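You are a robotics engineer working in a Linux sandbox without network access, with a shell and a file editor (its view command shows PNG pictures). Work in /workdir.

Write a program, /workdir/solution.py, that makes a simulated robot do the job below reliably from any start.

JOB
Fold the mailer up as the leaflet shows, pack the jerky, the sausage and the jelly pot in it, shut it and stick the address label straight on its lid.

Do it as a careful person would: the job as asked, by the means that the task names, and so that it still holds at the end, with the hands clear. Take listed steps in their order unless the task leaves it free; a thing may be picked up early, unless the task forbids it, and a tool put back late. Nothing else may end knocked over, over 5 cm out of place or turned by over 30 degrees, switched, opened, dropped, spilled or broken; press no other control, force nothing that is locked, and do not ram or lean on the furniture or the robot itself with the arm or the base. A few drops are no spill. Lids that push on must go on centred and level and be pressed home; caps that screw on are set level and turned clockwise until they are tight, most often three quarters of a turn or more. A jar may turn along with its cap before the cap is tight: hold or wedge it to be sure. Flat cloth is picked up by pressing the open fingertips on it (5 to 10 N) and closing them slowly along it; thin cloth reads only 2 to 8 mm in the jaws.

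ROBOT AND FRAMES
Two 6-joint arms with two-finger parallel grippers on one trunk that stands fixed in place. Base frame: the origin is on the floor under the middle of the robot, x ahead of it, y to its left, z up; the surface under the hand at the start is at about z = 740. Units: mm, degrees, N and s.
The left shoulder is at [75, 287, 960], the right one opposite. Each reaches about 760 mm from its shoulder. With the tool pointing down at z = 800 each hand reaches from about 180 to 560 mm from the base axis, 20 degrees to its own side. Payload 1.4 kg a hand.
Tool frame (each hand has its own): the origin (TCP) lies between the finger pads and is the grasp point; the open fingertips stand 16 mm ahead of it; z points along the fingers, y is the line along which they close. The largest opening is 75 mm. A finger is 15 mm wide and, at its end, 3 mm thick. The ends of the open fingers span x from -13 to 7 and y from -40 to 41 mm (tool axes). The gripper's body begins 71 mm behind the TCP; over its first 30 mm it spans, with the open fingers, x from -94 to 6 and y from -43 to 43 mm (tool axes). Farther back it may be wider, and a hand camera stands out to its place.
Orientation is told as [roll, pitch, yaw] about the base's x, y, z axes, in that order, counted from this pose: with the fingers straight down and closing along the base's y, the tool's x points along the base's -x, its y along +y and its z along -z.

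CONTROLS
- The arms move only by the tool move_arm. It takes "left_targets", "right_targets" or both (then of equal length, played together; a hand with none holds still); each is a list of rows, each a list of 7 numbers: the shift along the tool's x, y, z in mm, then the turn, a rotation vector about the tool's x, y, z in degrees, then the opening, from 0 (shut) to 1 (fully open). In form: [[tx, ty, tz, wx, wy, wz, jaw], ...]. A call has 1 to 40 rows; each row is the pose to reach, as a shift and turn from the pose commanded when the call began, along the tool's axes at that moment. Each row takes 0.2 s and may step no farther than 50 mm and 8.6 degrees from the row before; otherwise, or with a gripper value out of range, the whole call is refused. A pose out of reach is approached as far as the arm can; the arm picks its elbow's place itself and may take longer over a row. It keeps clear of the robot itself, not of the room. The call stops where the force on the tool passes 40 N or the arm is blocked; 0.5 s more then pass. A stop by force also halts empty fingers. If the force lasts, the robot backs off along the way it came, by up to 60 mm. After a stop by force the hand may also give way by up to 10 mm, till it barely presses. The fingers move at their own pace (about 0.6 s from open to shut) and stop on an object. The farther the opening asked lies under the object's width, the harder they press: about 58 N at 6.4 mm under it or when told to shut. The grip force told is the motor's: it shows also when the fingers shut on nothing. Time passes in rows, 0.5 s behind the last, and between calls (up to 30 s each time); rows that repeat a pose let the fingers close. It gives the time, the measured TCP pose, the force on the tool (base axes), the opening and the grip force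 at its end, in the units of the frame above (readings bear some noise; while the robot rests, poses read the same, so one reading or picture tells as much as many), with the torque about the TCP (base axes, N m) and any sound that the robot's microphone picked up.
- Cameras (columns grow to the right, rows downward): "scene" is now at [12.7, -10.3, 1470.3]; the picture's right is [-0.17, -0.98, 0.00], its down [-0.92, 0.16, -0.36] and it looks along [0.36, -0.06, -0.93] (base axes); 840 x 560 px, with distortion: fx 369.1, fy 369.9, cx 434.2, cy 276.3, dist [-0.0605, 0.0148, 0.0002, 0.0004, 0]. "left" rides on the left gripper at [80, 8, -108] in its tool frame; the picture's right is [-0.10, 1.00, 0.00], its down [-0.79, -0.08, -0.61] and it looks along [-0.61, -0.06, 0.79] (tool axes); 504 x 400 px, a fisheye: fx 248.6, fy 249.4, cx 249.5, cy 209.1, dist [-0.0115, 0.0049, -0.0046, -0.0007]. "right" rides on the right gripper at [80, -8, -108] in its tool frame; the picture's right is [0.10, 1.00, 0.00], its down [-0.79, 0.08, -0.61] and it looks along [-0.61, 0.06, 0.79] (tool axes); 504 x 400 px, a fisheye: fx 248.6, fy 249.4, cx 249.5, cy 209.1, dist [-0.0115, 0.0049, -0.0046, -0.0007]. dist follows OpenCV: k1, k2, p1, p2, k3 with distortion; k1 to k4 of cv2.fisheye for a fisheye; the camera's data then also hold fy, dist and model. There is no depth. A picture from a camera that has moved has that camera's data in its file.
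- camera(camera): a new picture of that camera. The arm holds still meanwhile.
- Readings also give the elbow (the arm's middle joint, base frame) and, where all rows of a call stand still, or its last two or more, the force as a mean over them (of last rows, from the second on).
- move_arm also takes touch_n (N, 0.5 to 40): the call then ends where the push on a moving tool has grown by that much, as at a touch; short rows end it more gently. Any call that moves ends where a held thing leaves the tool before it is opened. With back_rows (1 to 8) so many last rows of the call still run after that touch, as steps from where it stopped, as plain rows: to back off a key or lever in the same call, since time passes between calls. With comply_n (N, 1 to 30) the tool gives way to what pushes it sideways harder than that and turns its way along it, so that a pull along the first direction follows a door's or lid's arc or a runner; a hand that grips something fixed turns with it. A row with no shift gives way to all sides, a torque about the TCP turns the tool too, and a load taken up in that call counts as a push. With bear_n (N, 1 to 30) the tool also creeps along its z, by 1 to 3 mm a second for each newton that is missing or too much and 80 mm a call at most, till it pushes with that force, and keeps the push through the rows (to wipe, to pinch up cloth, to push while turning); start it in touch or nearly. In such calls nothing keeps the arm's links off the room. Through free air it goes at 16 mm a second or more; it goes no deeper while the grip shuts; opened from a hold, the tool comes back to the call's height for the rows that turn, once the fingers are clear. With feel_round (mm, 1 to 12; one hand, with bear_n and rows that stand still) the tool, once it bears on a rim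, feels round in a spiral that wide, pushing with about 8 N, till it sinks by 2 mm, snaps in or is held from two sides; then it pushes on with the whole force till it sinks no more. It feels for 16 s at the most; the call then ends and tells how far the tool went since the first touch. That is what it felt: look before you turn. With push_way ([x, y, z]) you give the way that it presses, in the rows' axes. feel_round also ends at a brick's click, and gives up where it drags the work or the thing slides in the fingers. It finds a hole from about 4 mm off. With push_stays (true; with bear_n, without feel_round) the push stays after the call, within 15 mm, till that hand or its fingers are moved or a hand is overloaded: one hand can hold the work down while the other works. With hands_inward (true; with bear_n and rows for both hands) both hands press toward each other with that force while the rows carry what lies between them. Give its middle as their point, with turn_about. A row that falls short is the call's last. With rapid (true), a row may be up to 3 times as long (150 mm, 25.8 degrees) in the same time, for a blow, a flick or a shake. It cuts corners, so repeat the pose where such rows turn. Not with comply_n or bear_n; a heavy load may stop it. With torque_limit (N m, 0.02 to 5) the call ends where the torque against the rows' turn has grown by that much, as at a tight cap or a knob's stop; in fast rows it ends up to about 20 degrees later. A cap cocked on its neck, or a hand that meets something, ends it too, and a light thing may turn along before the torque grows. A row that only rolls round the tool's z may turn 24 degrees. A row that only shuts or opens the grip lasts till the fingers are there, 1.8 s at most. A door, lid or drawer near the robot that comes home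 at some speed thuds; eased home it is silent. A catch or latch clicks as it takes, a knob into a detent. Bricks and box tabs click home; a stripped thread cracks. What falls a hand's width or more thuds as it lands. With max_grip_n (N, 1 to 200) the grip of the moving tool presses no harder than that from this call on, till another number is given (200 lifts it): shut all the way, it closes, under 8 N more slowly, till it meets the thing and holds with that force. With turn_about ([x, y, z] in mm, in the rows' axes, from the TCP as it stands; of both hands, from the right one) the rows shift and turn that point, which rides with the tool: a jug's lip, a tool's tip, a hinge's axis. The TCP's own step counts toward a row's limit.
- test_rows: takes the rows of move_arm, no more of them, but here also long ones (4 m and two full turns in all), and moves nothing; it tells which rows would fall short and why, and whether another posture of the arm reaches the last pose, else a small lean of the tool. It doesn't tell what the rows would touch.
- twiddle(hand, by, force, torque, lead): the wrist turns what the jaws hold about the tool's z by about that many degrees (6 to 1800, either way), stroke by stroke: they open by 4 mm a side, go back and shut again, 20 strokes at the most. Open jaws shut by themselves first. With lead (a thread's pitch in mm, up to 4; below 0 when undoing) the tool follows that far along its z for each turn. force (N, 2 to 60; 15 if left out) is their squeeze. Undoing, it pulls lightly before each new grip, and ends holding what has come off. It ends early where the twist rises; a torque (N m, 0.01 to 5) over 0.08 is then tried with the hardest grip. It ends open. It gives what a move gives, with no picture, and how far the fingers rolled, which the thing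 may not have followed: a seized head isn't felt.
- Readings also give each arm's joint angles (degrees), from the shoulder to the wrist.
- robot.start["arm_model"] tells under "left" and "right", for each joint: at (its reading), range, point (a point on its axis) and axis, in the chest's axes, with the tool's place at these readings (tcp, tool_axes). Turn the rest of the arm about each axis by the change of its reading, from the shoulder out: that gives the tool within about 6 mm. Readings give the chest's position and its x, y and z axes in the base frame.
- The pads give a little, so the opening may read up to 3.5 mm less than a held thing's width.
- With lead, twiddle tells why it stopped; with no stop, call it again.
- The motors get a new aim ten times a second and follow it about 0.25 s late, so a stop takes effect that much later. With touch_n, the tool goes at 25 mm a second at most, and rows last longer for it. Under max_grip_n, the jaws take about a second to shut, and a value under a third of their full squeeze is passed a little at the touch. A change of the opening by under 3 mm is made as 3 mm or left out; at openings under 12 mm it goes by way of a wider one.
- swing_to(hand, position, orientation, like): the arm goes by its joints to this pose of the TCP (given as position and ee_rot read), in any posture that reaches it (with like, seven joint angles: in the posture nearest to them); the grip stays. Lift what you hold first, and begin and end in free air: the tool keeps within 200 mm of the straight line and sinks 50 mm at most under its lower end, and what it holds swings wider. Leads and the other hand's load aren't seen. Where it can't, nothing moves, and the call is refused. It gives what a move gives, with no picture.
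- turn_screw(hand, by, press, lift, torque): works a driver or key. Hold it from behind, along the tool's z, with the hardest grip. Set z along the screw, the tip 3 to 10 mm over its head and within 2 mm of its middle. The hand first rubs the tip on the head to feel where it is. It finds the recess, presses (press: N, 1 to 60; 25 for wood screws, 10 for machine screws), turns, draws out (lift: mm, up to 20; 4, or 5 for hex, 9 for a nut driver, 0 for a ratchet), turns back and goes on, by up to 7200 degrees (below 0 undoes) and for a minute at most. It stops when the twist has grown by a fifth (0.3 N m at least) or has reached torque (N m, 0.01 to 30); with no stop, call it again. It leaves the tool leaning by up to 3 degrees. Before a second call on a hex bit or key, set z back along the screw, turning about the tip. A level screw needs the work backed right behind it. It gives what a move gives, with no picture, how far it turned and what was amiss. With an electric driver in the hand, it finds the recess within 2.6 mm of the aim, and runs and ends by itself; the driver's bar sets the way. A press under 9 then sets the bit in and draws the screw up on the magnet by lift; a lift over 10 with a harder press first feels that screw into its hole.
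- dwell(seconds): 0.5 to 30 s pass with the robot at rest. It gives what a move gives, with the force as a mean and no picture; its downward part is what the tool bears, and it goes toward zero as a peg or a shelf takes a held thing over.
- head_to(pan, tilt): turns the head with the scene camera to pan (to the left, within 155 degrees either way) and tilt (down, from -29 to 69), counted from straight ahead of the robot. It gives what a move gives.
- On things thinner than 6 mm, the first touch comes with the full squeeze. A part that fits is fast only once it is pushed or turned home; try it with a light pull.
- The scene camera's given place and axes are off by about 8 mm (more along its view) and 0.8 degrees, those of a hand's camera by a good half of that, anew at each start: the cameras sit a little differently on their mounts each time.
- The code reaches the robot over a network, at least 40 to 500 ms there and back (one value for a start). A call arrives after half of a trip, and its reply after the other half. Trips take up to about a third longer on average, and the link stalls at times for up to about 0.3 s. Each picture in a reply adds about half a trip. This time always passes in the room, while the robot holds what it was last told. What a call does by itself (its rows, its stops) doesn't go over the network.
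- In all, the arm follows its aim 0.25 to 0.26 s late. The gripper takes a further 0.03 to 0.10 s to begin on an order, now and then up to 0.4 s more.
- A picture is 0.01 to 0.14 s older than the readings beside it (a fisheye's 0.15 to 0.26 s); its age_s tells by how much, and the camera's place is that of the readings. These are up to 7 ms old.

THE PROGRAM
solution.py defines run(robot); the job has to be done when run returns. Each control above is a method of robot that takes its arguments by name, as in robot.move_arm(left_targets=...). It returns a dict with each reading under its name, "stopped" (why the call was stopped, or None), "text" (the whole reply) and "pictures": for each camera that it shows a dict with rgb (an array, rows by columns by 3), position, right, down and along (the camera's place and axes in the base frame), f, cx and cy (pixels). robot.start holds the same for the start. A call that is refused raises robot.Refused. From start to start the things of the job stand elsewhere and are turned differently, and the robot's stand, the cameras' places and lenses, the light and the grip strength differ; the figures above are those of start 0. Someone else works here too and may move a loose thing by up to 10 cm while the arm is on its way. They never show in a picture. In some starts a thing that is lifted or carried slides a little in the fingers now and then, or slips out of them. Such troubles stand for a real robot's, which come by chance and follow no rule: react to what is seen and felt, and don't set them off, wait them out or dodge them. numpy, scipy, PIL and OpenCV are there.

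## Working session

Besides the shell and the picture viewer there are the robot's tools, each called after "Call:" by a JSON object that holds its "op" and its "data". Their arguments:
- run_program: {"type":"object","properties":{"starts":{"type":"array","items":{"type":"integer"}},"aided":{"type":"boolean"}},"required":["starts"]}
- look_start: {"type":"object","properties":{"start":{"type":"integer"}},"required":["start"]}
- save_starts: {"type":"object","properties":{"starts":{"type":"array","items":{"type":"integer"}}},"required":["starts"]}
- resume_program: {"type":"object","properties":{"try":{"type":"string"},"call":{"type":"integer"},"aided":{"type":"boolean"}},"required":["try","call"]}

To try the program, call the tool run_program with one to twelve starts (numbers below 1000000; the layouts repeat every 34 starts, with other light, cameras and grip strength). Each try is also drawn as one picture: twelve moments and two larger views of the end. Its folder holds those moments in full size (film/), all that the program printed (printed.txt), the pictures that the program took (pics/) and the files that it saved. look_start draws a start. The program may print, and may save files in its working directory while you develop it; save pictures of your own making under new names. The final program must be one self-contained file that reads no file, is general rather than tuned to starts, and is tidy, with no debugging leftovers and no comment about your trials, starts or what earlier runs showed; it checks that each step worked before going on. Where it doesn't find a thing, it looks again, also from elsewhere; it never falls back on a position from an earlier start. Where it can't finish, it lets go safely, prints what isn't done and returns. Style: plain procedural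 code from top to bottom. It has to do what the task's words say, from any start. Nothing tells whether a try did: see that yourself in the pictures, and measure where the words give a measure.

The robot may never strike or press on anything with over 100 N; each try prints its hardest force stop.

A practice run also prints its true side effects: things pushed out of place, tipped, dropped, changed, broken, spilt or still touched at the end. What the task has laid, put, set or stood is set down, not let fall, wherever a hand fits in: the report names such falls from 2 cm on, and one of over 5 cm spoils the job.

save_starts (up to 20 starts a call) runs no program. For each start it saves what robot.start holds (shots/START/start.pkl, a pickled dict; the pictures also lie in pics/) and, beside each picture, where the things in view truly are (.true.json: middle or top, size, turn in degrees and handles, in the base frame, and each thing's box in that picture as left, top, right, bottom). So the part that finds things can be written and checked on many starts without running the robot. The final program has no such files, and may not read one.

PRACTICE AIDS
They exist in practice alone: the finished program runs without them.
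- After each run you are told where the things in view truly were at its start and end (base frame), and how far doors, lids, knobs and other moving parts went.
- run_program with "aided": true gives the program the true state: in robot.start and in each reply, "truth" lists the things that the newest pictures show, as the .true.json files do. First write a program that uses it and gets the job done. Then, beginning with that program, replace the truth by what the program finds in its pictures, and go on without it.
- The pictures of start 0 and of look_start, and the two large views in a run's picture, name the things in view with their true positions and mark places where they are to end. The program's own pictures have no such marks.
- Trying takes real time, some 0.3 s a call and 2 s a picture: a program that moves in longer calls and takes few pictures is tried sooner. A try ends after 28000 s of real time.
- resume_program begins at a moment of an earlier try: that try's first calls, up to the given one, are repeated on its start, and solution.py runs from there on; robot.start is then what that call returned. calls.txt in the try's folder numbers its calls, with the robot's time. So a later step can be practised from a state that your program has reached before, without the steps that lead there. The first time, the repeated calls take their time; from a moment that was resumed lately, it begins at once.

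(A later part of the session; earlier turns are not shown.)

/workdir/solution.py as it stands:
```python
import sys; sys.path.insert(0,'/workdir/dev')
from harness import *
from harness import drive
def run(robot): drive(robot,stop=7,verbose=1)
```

```bash
cd /workdir; cp dev/final_v2.py solution.py; for s in 108 99 77; do echo "##### $s"; awk '/^== 6/{f=1} f&&/raise_side/{g=1} g' runs/119_start$s/log.txt | head -22 | cut -c1-200; done; grep LOOK runs/119_start108/log.txt | tail -12 | cut -c1-220
```

```text
##### 108
  417 raise_side:1511 rbe=89 ro=85 rt=7 ri=6 r[103 -9 122]g0
  420 LOOK raise_side:1512 d0.009 0.6s err -5.1,8.3,0.5 ro=84/86 rt=6/6 ri=2/6
  421 roll_over:1533 ro=90 r[120  2 107]g75
  422 roll_over:1534 rt=70 ri=23 r[86 -9 77]g72
  423 roll_down:1539  r[78 -2 76]g52 STOP stopped in row 6 (right hand): the force on the tool passed its limit at 44 N (the readings are from afte
  424 roll_down:1539  l[-44 -17  2]g0
  425 release_floo:1442 M381,64,0 y-90 t0 F=81 B=88 ro=88 rt=74 l[-61 -23 106]g0
  426 lock_side:1567 M437,88,0 y-85 t0 rfe=95 ro=90 rt=73 ri=18 r[60 62 74]g29
  427 lock_side:1568 M439,110,0 y-88 t0 B=86 lid=-10 rfe=90 ro=75 rt=41 ri=9 r[94 31 19]g0
  428 lock_side:1571 M446,129,0 y-92 t0 ro=57 r[97 25 12]g14
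  429 lock_side:1572 ro=54 r[101 26  7]g14
  430 lock_side:1574  r[102 26  6]g0
  431 lock_side:1575  r[102 26  6]g0
  432 lock_side:1576 M446,131,0 y-92 t0 r[105 24  3]g0
  433 lock_side:1577 ro=52 r[113 24  4]g20
  434 lock_side:1578  r[107 27  8]g14
  435 lock_side:1574  r[104 26  8]g0
  436 lock_side:1575  r[104 26  8]g0
  437 lock_side:1576  r[107 21  3]g0
  438 lock_side:1577  r[117 21  4]g20
  439 lock_side:1578  r[108 27  9]g14
  440 lock_side:1574  r[105 26  9]g0
##### 99
  482 raise_side:1511 ro=87 rt=7 ri=6 r[101 -8 125]g0
  485 LOOK raise_side:1512 d0.005 0.7s err -2.7,4.1,-0.6 lbe=-24/-28 rw=-2/1 ro=87/87 rt=7/6 ri=0/6
  486 roll_over:1533 ro=90 r[120  3 108]g75
  487 roll_over:1534 ro=89 rt=98 ri=16 r[90 -7 60]g72
  488 roll_down:1539 ro=90 ri=61 r[91 21 27]g29
  489 release_floo:1442 M400,160,0 y-87 t0 F=86 lid=-11 l[-60 -19 111]g0
  490 lock_side:1567 M406,162,0 y-87 t0 r[88 28 24]g29
  491 lock_side:1568 M414,175,3 y-91 t1 B=90 rt=69 ri=111 r[86 31 24]g8
  492 lock_side:1571 M414,171,0 y-91 t0 rt=72 ri=103 r[87 30 23]g14
  493 lock_side:1572 M415,171,2 y-90 t2 r[87 32 25]g14
  494 lock_side:1574 M417,173,3 y-90 t2 rt=78 r[88 33 24]g9
  495 lock_side:1575  r[87 33 24]g9
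  496 lock_side:1576  r[89 29 19]g9
  497 lock_side:1577 M415,171,9 y-90 t5 lid=-12 rt=95 ri=85 r[90 31 18]g20 heard:click, click
  498 lock_side:1578 M414,168,0 y-89 t0 F=88 r[91 35 24]g14
  499 lock_side:1582  r[94 35 24]g35
  500 lock_side:1583  r[ 96 34 108]g35
  501 fold_side:1642  l[-186 -56 225]g75
  502 fold_side:1642  r[514 -47 222]g74
  507 LOOK fold_side:1645 d0.000 0.8s err -2.3,0.7,0.0 lid=-13/-12 ro=96/90 ri=92/85
##### 77
  399 raise_side:1511 ro=88 rt=7 ri=6 r[ 98 -9 128]g0
  402 LOOK raise_side:1512 d0.028 3.7s err -2.4,0.3,-0.1 rbe=83/89 ro=83/88 rt=-2/7 ri=4/6
  403 roll_over:1533 ro=90 rt=9 ri=8 r[117  4 110]g75
  404 roll_over:1534 rt=98 ri=17 r[88 -6 61]g72
  405 roll_down:1539 ri=62 r[91 19 28]g28
  406 release_floo:1442 M381,181,0 y-88 t0 F=86 B=89 rfe=90 l[-58 -24 108]g0
  407 lock_side:1567 M387,183,0 y-88 t0 r[85 26 26]g29
  408 lock_side:1568 M394,194,1 y-90 t0 B=87 lid=-13 rt=71 ri=109 r[83 29 25]g9
  409 lock_side:1571 rt=69 r[85 28 21]g14
  410 lock_side:1572 M394,192,0 y-90 t0 r[86 36 28]g15
  411 lock_side:1574 rt=72 r[86 36 28]g9
  412 lock_side:1575  r[86 36 28]g9
  413 lock_side:1576  r[87 33 24]g9
  414 lock_side:1577 M395,191,9 y-91 t5 rt=95 ri=85 r[87 33 22]g20 heard:click, click
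  415 lock_side:1578 M393,187,1 y-90 t0 F=87 r[89 34 26]g14
  416 lock_side:1582 M392,185,0 y-90 t0 r[91 35 27]g35
  417 lock_side:1583  r[ 94 33 110]g35
  418 fold_side:1642  r[529 -21 224]g75
  419 fold_side:1642  l[-171 -37 225]g75
  424 LOOK fold_side:1645 d0.021 0.7s err -2.1,-2.1,0.8 lbe=-25/-29 ro=97/90 ri=92/85
  259 LOOK fold_back_wa:1370 d0.036 3.4s err -2.6,6.5,0.7 B=82/83
  293 LOOK look_at_wall:1331 d0.000 2.2s err -2.2,5.0,0.7 lid=-34/-34 lbe=-28/-24 rbe=-29/-24
  306 LOOK look_at_wall:1331 d0.000 2.2s err -4.7,6.3,0.3 B=76/78 lbe=-24/-23 rbe=-24/-24
  319 LOOK look_at_wall:1331 d0.000 2.1s err -4.8,6.5,0.9 
  366 LOOK fold_ears:1608 d0.000 1.1s err -4.2,6.3,1.0 lid=-32/-35 rfe=93/90 rbe=86/88
  385 LOOK right_walls:1595 d0.003 0.6s err -4.4,7.3,0.6 F=95/92 B=89/89
  420 LOOK raise_side:1512 d0.009 0.6s err -5.1,8.3,0.5 ro=84/86 rt=6/6 ri=2/6
  465 LOOK fold_side:1645 d0.008 1.4s err -4.7,7.5,0.4 ro=50/51 rt=90/41 ri=90/10
  470 LOOK roll_down_ag:1619 d0.004 1.4s err -4.6,7.6,0.4 rt=22/41 ri=32/10
  493 LOOK right_walls:1595 d0.005 0.7s err -5.2,8.2,0.9 B=83/88 lid=-1/-8 ro=49/27 rt=21/79 ri=31/10
  537 LOOK fold_side:1645 d0.090 4.7s err 2.0,-0.5,-4.5 F=84/74 B=90/86 lid=-19/-9 rfe=90/73 ro=14/23 rt=87/36 ri=88/13
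  542 LOOK roll_down_ag:1619 d0.076 7.5s err 4.2,4.8,-4.2 F=64/74 B=93/86 lid=-25/-9 lfe=-24/-28 rfe=90/73 ro=11/23 rt=14/36 ri=41/13
```

```bash
cd /workdir; wc -l src/*.py
```

```text
  369 src/1_core.py
  530 src/2_vision.py
  327 src/3_room.py
  426 src/4_fold.py
   62 src/5_pack.py
  203 src/6_close.py
  193 src/7_label.py
   51 src/9_run.py
 2161 total
```

```bash
cd /workdir; cat src/4_fold.py
```

```text
# ---------------------------------------------------------------- lifting flat panels

def hold_down(hand, point, R, bias):
    """Press the floor on the table with shut fingertips."""
    travel(hand, tip(point + 110 * Z, R, 0))
    touch = tip(point + 4 * Z, R)
    move(hand, tip(point + 25 * Z, R), step=25)
    move(hand, touch, lean(hand, touch, -4 * Z), step=8)
    spot = vec(*point[:2], where(hand)[2])
    if spot[2] > TABLE_Z + 12:
        raise Failure(f'the {hand} hand did not get down to the floor of the mailer')
    for force in (19, 15, 12):
        if not move(hand, lean(hand, tip(spot, R), bias - force * Z), step=6):
            break


def toward_robot(way):
    across = np.cross(Z, way)
    return across if across[0] < 0 else -across


def lifter(hand, edge, way, radius):
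    """What a hand needs to swing a panel up: its free edge, the way to its hinge and how far that is."""
    camera_side = toward_robot(way)
    return SimpleNamespace(hand=hand, edge=edge, way=way, radius=radius, camera_side=camera_side, ground=0, shift=0,
                           face=3 * np.sign(frame(-Z, camera_side)[:, 1] @ way))


def at_edge(lift, ahead, height, push=0, up=0, tilt=-8, back=0):
    """Shut fingertips, flat side first, `ahead` of where the edge lay; `back` leans the hand toward the robot."""
    R = rot(np.cross(Z, lift.camera_side), back) @ tilted(lift.way, tilt, lift.camera_side)
    pose = tip(lift.edge + ahead * lift.way + (lift.ground + height) * Z, R, 0, y=lift.face)
    return lean(lift.hand, pose, push * lift.way + up * Z)


def on_arc(lift, angle, reach, force=0, push=0, tilt=45, back=0, under=2):
    """Fingertips on the panel's underside, `reach` from its hinge; `push` is a force toward the hinge."""
    c, s = cos_sin(angle)
    return at_edge(lift, lift.shift + lift.radius - reach * c - under * s, reach * s + under * (.75 - c),
                   push * c + force * s, force * c - push * s, tilt, back)


def got_to(lift):
    offset = where(lift.hand, vec(0, lift.face, TIP[2])) - lift.edge
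    return offset @ lift.way, offset[2] - lift.ground


def creep_to_edge(lift, aim):
    """The fingertips would stick on the table, so they float just over it until the edge stops them."""
    height = 1.5
    move(lift.hand, at_edge(lift, aim - 4, height + 3), at_edge(lift, aim, height), step=6)
    for _ in range(14):
        ahead, over = got_to(lift)
        if aim - ahead > 12 or ahead > 9:
            break
        height += np.clip(1 - over, -1, 1)
        aim += 3.5 * (abs(1 - over) < .7 or aim - ahead > 6)
        move(lift.hand, at_edge(lift, ahead, height, .17 * (aim - ahead)))
    ahead = got_to(lift)[0]
    move(lift.hand, *[at_edge(lift, ahead, 0, 1.5, -2.5)] * 2, at_edge(lift, ahead, 0, 2.8, -1), step=4)
    lift.shift = np.clip(got_to(lift)[0], -8, 8)


def hook(lift, first_lift, crease):
    """Get the fingertips under the free edge of a flat panel and lift it by 20 degrees.

    The edge is first raised by friction and let go, which leaves a gap under it for the second
    go. `crease` is the force that bends it.
    """
    hand = lift.hand
    travel(hand, at_edge(lift, -18, 90))
    move(hand, at_edge(lift, -18, 15), step=25)
    move(hand, at_edge(lift, -16, 3), at_edge(lift, -16, 0, 0, -3), step=8)
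    lift.ground += np.clip(got_to(lift)[1], -5, 5)
    move(hand, at_edge(lift, -16, 5))
    creep_to_edge(lift, -12)
    move(hand, *(at_edge(lift, lift.shift, first_lift + more, 2.8, 2.2) for more in (-1, 0)), step=3)
    move(hand, at_edge(lift, lift.shift - 12, first_lift + 2), step=10)
    creep_to_edge(lift, lift.shift - 10)
    firm, yielding = max(2.8, crease), 10 if crease > 3 else 20
    arc = [on_arc(lift, angle, lift.radius, 1 + crease * min(1, angle / yielding), 2.8 if angle < 5 else firm, tilt, under=0)
           for angle, tilt in ((1, 0), (2, 10), (3, 20), (4, 30), (6, 40), (8, 45), (12, 45), (16, 45), (20, 45))]
    move(hand, *arc[:6], step=5)
    move(hand, *arc[6:], step=8)


# ---------------------------------------------------------------- front and back wall

def overbend(lift, start, end, tilt):
    """Hold a wall bent far over, its ears giving way against the sides, so that it springs back to upright."""
    angles = *np.arange(start, 140, 8), 143, *range(146, end, 2)
    follow(lift.hand, [on_arc(lift, angle, 56, tilt=tilt) for angle in angles], 24)
    for _ in range(6):
        follow(lift.hand, [on_arc(lift, end, 56, tilt=tilt)], 26)
        dwell(3)
    move(lift.hand, on_arc(lift, 130, 56, 4, tilt=tilt), on_arc(lift, 105, 56, 2, tilt=tilt),
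         on_arc(lift, 75, 56, tilt=tilt), on_arc(lift, 25, 56, tilt=55), step=15)


def look_at_walls(**expected):
    """Look with both hands aside. Bending a wall far over also bends its ears and the lid back."""
    ranges = {'front': (0, 110), 'back': (0, 110), 'lid': (-70, 50)}
    ranges.update({f'{side} {wall} ear': (-50, 130) for side in SIDE for wall in ('front', 'back')})
    park('left', 'right')
    look('left', 'right', **{name: (expected.get(name, S.box[name]), *limits) for name, limits in ranges.items()
                             if name in ('front', 'back') or S.box[PANELS[name][0]] > 30})


def fold_front_wall():
    for _ in range(6):
        way = box_way(0, 1, 0)
        lift = lifter('right', box_point(25, -131, 0), way, 69)
        hold_down('left', box_point(25, 25, 0), tilted(-way, 30, toward_robot(way)), -2.5 * way)
        if S.box['front'] < 25:
            hook(lift, 4, 4.5)
            move('right', on_arc(lift, 30, 66, 4, 3), on_arc(lift, 45, 58, 4, 1),
                 *(on_arc(lift, angle, 55, 4.5) for angle in (60, 75, 85)), step=8)
            look('right', front=(75, 0, 110))
        else:
            travel('right', on_arc(lift, 45, 160))
            move('right', on_arc(lift, 8, 95), on_arc(lift, 12, 60), on_arc(lift, S.box['front'] - 10, 56), step=15)
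        if S.box['front'] >= 25:
            overbend(lift, S.box['front'] + 10, 151, 45)
            S.box['front'] = 85
        move('right', on_arc(lift, 20, 110), on_arc(lift, 45, 160), step=25)
        lift_off('left')
        look_at_walls()
        if S.box['front'] > 72:
            return
    raise Failure('the front wall could not be folded up')


def fold_back_wall():
    """The lid is lifted by its flap; the fingertips then slide down it to the back wall."""
    for _ in range(6):
        way = box_way(0, -1, 0)
        lift = lifter('left', box_point(0, 313, 0), way, 251)
        hold_down('right', box_point(0, -24, 0), tilted(-way, 10, toward_robot(way)), -2.5 * way)
        if S.box['back'] + S.box['lid'] < 30:
            hook(lift, 35, 1.3)
            move('left', on_arc(lift, 22, 240, 1.5, 1, 60), on_arc(lift, 24, 212, 1.5, 1, 70), on_arc(lift, 28, 172, 2, 1, 70),
                 on_arc(lift, 40, 160, 2, 0, 68), on_arc(lift, 55, 150, 2, 0, 66), on_arc(lift, 70, 140, 2, 0, 65), step=15)
            move('left', on_arc(lift, 68, 100, 2, 0, 65), on_arc(lift, 66, 56, 3, 1, 65), on_arc(lift, 85, 56, 5, 0, 60), step=12)
            look('left', back=(80, 0, 110), lid=(0, -40, 40))
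        else:
            travel('left', on_arc(lift, 20, 290, tilt=55))
            move('left', on_arc(lift, 14, 255, tilt=62), on_arc(lift, 18, 130, tilt=65), on_arc(lift, 25, 56, tilt=58), step=20)
        if S.box['back'] >= 25:
            overbend(lift, S.box['back'] + 5, 153, 52)
            S.box.update(back=80, lid=-30)
        move('left', on_arc(lift, 20, 130, tilt=65), on_arc(lift, 20, 255, tilt=62), step=20)
        lift_off('right')
        look_at_walls()
        if S.box['back'] > 68:
            return
    raise Failure('the back wall could not be folded up')


def carrying_poses(hand, heading, goal):
    """Poses that pinch the front wall and slide the mailer toward `goal`, as far as the hand reaches."""
    start = vec(S.box['x'], S.box['y'], S.box['yaw'])
    change = vec(*(goal[:2] - start[:2]), wrap(goal[2] - start[2]))
    along = 35 * np.sign(box_way(1, 0, 0) @ vec(-.5, SIDE[hand], 0)) * (abs(change[2]) > 25)
    poses = []
    for x, y, yaw in np.linspace(start, start + change, 13):
        p, R, _ = tip(vec(x, y, TABLE_Z) + rot(Z, yaw) @ vec(along, -63, 38), frame(-Z, rot(Z, yaw + heading) @ X))
        if min(ease(hand, (p + height * Z, R)) for height in (0, 70)) < 5:
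            break
        poses.append(((p, R, None), {'x': x, 'y': y, 'yaw': yaw}))
    return hand, poses


def carry_to(spot, slack=12):
    """Slide the mailer to a spot by its front wall, in as many bites as it takes."""
    for _ in range(6):
        if is_at(spot, slack):
            return
        hands = ('right', 'left') if S.box['yaw'] < -50 else ('right',)
        hand, route = max((carrying_poses(hand, heading, vec(*S.spots[spot])) for hand in hands for heading in (0, 180)),
                          key=lambda option: len(option[1]))
        if len(route) < 2:
            break
        (p, R, _), away = route[0][0], box_way(0, -7, 0)
        travel(hand, (p + away + 70 * Z, R, 60))
        move(hand, (p + away + 12 * Z, R, None), (p, R, None), step=20)
        jaws(hand, 0, 30)
        move(hand, *(pose for pose, _ in route[1:]), step=15)
        jaws(hand, 45)
        lift_off(hand, height=70)
        S.box.update(route[-1][1])
        look_at_walls()
    raise Failure('the mailer could not be brought into place')


# ---------------------------------------------------------------- the sides

EAR_ANGLES = (-60, -35, 0, 45, 90, 150)
# At these angles of an ear: the bearing of the wrist from the fingertips, the tilt, the camera's bearing,
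# and how far from the hinge and how high the fingertips touch.
EAR_HAND = {'front': ((-58, -58, -58, -42, -22, -10), (20, 20, 39, 45, 52, 55), (-15, -15, -35, -55, -70, -80),
                      [43] * 6, [13] * 6),
            'back': ((-3, 9, 11, 4, -25, -40), (55, 53, 53, 55, 56, 61), (-80, -80, -77, -80, -110, -128),
                     (68, 42, 39, 40, 39, 36), (13, 13, 13, 13, 13, 25))}


def hold_floor(side):
    s = -SIDE[side]
    R = rot(box_way(1, 0, 0), 23) @ tilted(box_way(s, 0, 0), 8, box_way(0, -1, 0))
    hold_down(OTHER[side], box_point(-45 * s, -14, 0), R, box_way(s, 0, 0))


def release_floor(side):
    """The holding hand leans outward as it rises, for the other one is near by now."""
    hand, outward = OTHER[side], box_way(SIDE[side], 0, 0)
    R = rot(np.cross(Z, outward), 14) @ true_pose(hand, read_joints(hand), S.errors[hand])[1]
    move(hand, tip(where(hand) + 15 * outward + 110 * Z, R), step=20)


def on_ear(side, wall, angle, off=(0, 0, 0)):
    """Fingertips low down on an ear's outer face; `off` shifts them outward, away from the floor and up."""
    s, e = -SIDE[side], 1 if wall == 'back' else -1
    (c, n), (ce, ne) = cos_sin(S.box[wall]), cos_sin(angle)
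    up, inward = vec(0, e * c, n), vec(0, -e * n, c)
    bearing, tilt, camera, reach, height = (np.interp(angle, EAR_ANGLES, values) for values in EAR_HAND[wall])
    outward, camera_side = (box_way(*(rot(Z, turn) @ X * (s, 1, 1))) for turn in (bearing - off[0] / 4, camera))
    x, y, z = vec(97.5 * s, 61.5 * e, 1.5) + height * up + reach * (ce * s * X + ne * inward)
    point = box_point(*(vec(x, y, max(z, 13)) + vec(s, e, 1) * off))
    return against(point, box_way(*(ce * inward - ne * s * X)), tilted(-outward, tilt, camera_side))


def fold_ear(side, wall):
    """Push an ear round until it nearly lies against its wall; it springs back to square."""
    angle = S.box[f'{side} {wall} ear']
    start = min(angle - 22, 60) if angle > -10 else -60
    off = (55, 8, 4) if wall == 'back' and start < 40 else (0, 0, 0)
    travel(side, on_ear(side, wall, start, np.add(off, (0, 0, 100))))
    move(side, on_ear(side, wall, start, off), on_ear(side, wall, start), step=20)
    follow(side, [on_ear(side, wall, angle) for angle in (*np.arange(start + 15, 145, 15), 152, 152)], 4)
    dwell(8)
    move(side, *(on_ear(side, wall, angle) for angle in (130, 100, 75, 55)), step=15)
    move(side, on_ear(side, wall, 55, (45, 0, 10)), on_ear(side, wall, 55, (55, 0, 100)), step=25)


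def behind_wing(side, back, lid, off=0, x=105):
    """Fingertips `off` behind the lid's wing, with back wall and lid at these angles."""
    s = -SIDE[side]
    (c, n), (cl, nl) = cos_sin(back), cos_sin(back + lid)
    point, normal = box_point(x * s, 61.5 + 69 * c + 80 * cl, 1.5 + 69 * n + 80 * nl), box_way(0, -nl, cl)
    return against(point - off * normal, normal, tilted(unit(box_way(-s, .15, 0)), 66, box_way(0, -1, 0)))


def right_back_wall(side):
    """Push the lid forward until the back ear stands on the floor, and on, so that it weighs less on the wall."""
    start = S.box['back'], S.box['lid']
    p, R, _ = behind_wing(side, *start, 30, 180)
    travel(side, (p + 40 * Z, R, 0))
    move(side, (p, R, 0), behind_wing(side, *start, 30), step=20)
    follow(side, [behind_wing(side, *angles) for angles in (*np.linspace(start, (92, 12), 7), (92, 12))], 3)
    dwell(10)
    move(side, behind_wing(side, 85, -10), behind_wing(side, 85, -10, 20), behind_wing(side, 85, -10, 20, 185), step=12)
    move(side, behind_wing(side, 85, -10, -80, 195))
    S.box.update(back=85, lid=-10)


def right_front_wall(side):
    s = -SIDE[side]
    R = rot(box_way(1, 0, 0), 10) @ tilted(box_way(-s, 0, 0), 20, box_way(-s, -.7, 0))

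    def at(y, z, force=0):
        return lean(side, tip(box_point(80 * s, y, z), R, 0), box_way(0, force, 0))

    travel(side, at(-105, 110))
    move(side, at(-105, 45), at(-80, 45), at(-64, 45, 1.5), step=15)
    move(side, at(-95, 50), at(-95, 110), step=20)
    S.box['front'] = 85


def raise_side(side):
    """Stand the side's outer and inner wall up as one; the fingertips stay behind the inner wall."""
    s = -SIDE[side]
    stages = (30, 138, 1.5, 1, 50), (45, 125, 1.5, 0, 50), (60, 118, 1.5, 0, 45), (75, 118, 2, 0, 45), (88, 118, 2, 0, 45)
    for _ in range(5):
        lift = lifter(side, box_point(246 * s, -8, 0), box_way(-s, 0, 0), 145)
        hook(lift, 20, 1.8)
        move(side, *(on_arc(lift, *stage, back=np.interp(stage[0], (20, 75), (0, 25))) for stage in stages), step=12)
        look(side, **{side + '_outer': (75, 0, 100), side + '_top': (8, 0, 40), side + '_inner': (8, 0, 40)})
        if S.box[side + ' outer'] > 40:
            p, R, _ = on_arc(lift, 90, 122)
            return in_box(p + R @ TIP)[0] * s - 105.8
    raise Failure(f'the {side} side could not be lifted')


def rolling(side, shift, angle, tilt, force, gap):
    """The inner of the open fingers on the inner wall, which has come over by this angle in all."""
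    s, (c, n) = -SIDE[side], cos_sin(angle)
    inward = box_way(-s, 0, 0)
    R = rot(box_way(1, 0, 0), np.interp(angle, (150, 225), (25, 35))) @ tilted(inward, tilt, box_way(0, -1, 0))
    finger = np.sign(R[:, 1] @ inward) * gap / 2
    x = np.interp(angle, (90, 180, 270), (100.9, 98.5, 94)) + 50 * c + np.interp(angle, (90, 180, 270), (4, 2, 1.5)) * n
    z = np.interp(angle, (180, 270), (74, 70)) + 50 * n - 2 * c
    point = box_point(s * (shift + x), np.interp(angle, (150, 225), (-8, 22)), z)
    return lean(side, tip(point, R, gap, y=finger), force * (inward * n + Z * c), vec(0, finger, TIP[2]))


def roll_over(side, shift):
    """Bend the inner wall over the ears with one finger, while the other keeps the outer wall up."""
    move(side, *(rolling(side, shift, 90, 45, 2.5, gap) for gap in range(0, 76, 15)), step=10)
    move(side, *(rolling(side, shift, *stage) for stage in (
        (105, 42, 4, 75), (120, 36, 4, 75), (135, 28, 4, 75), (150, 18, 4, 75), (165, 8, 4, 75), (185, 0, 4, 72))), step=10)


def roll_down(side, shift):
    move(side, *(rolling(side, shift, angle, 0, force, gap) for angle, force, gap in (
        (200, 3, 62), (212, 3, 52), (225, 2, 44), (240, 1, 34), (250, 1, 30))), step=6)
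    release_floor(side)


def regain_side(side):
    """Get the jaws back astride a side that has sprung open."""
    s = -SIDE[side]

    def at(x, z, tilt, gap, force=0):
        R = rot(box_way(1, 0, 0), 25) @ tilted(box_way(-s, 0, 0), tilt, box_way(0, -1, 0))
        finger = np.sign(R[:, 1] @ box_way(s, 0, 0)) * gap / 2
        return lean(side, tip(box_point(s * x, 0, z), R, gap, y=finger), box_way(-s * force, 0, 0))

    travel(side, at(185, 110, 45, OPEN))
    move(side, at(185, 35, 45, OPEN), at(140, 35, 45, OPEN, 1), at(104, 45, 45, OPEN, 3), at(104, 55, 20, 62, 3), step=12)


def astride(side, shift, height, gap, down=0, pitch=45):
    """Both fingers down along the double wall; at the full pitch the crook of the hand lies on its top."""
    point = box_point(-SIDE[side] * (shift + 97.5), pitch - 10, height)
    pose = tip(point, rot(box_way(1, 0, 0), pitch) @ frame(-Z, box_way(0, -1, 0)), gap)
    return lean(side, pose, -down * Z, vec(8, 0, -65))


def lock_side(side, shift):
    """Squeeze the walls together and press the tabs into their slots."""
    for height in (12, 16):  # the top must be free to rise while the tabs sweep over the floor
        move(side, astride(side, shift, height, 30, pitch=35), step=5)
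        jaws(side, 0)
        if jaw_gap(side) < 15:
            break
    jaws(side, 14)
    move(side, astride(side, shift, 18, 14, 3), step=5)
    for _ in range(5):
        jaws(side, 0, 40)
        jaws(side, 0, 6)  # a harder grip would keep the walls from sliding on the ears
        move(side, astride(side, shift, 18, 0, 20), step=4)
        jaws(side, 20)
        move(side, astride(side, shift, 22, 14, 2), step=8)
        if S.clicks >= 2:
            break
    gap = 35 if S.clicks else OPEN  # a side that springs open in narrow jaws would rise with them
    move(side, astride(side, shift, 25, gap), step=8)
    move(side, astride(side, shift, 115, gap), step=15)


def wall_ranges():
    return {'front': (S.box['front'], 50, 100), 'back': (S.box['back'], 50, 100), 'lid': (S.box['lid'], -70, 50)}


def right_walls(side):
    """The ears of a wall that leans outward stand too high for a side to roll over them."""
    if 'back' not in S.fixed:
        right_back_wall(side)
        right_front_wall(side)
        look(side, **wall_ranges())


def fold_ears(side):
    carry_to('right' if side == 'right' else 'rest')
    hold_floor(side)
    ears = {wall: f'{side} {wall} ear' for wall in ('front', 'back')}
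    for enough in (78, 78, 72, 50):
        undone = [wall for wall, ear in ears.items() if S.box[ear] < enough]
        if not undone:
            return right_walls(side)
        for wall in undone:
            fold_ear(side, wall)
        view = look(side, **dict.fromkeys(ears.values(), (85, -50, 110)), **wall_ranges())[0]
        for ear in ears.values():
            if S.box[ear] > 25:  # an ear that is seen edge-on is easily taken for its shadow
                S.box[ear] = max(S.box[ear], ear_angle(view, ear))
    raise Failure(f'the {side} ears could not be folded in')


def roll_down_again(side):
    """Right the walls, and bring the jaws astride a side that is not locked, whether it stands or has sprung open."""
    standing = S.box[side + ' outer'] > 75
    sprung = {side + ' outer': (50, 20, 95), side + ' top': (40, 10, 100), side + ' inner': (70, 30, 120)}
    look('left', 'right', **wall_ranges(), **{} if standing else sprung)
    hold_floor(side)
    right_walls(side)
    if standing:
        release_floor(side)
        travel(side, astride(side, 0, 115, 50, pitch=35))
        move(side, astride(side, 0, 20, 50, pitch=35), step=15)
    else:
        regain_side(side)
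        roll_down(side, 0)


def fold_side(side):
    """Roll a side over its ears until its tabs are heard to click in and it is seen to stand."""
    shift = raise_side(side)
    roll_over(side, shift)
    for again in range(4):
        S.clicks = 0
        if again:
            roll_down_again(side)
        else:
            roll_down(side, shift)
        lock_side(side, 0 if again else shift)
        park('left', 'right')
        locked = {side + ' ' + part: 90 for part in ('outer', 'top', 'inner', 'front ear', 'back ear')}
        S.box.update(locked, front=88, back=88)
        look('left', 'right', lid=(S.box['lid'], -70, 50), **{side + '_outer': (90, 20, 95)})
        if S.clicks and S.box[side + ' outer'] > 75:
            S.fixed.update(locked, front=88, back=88)
            S.box.update(S.fixed)
            return
    raise Failure(f'the {side} side could not be locked')
```

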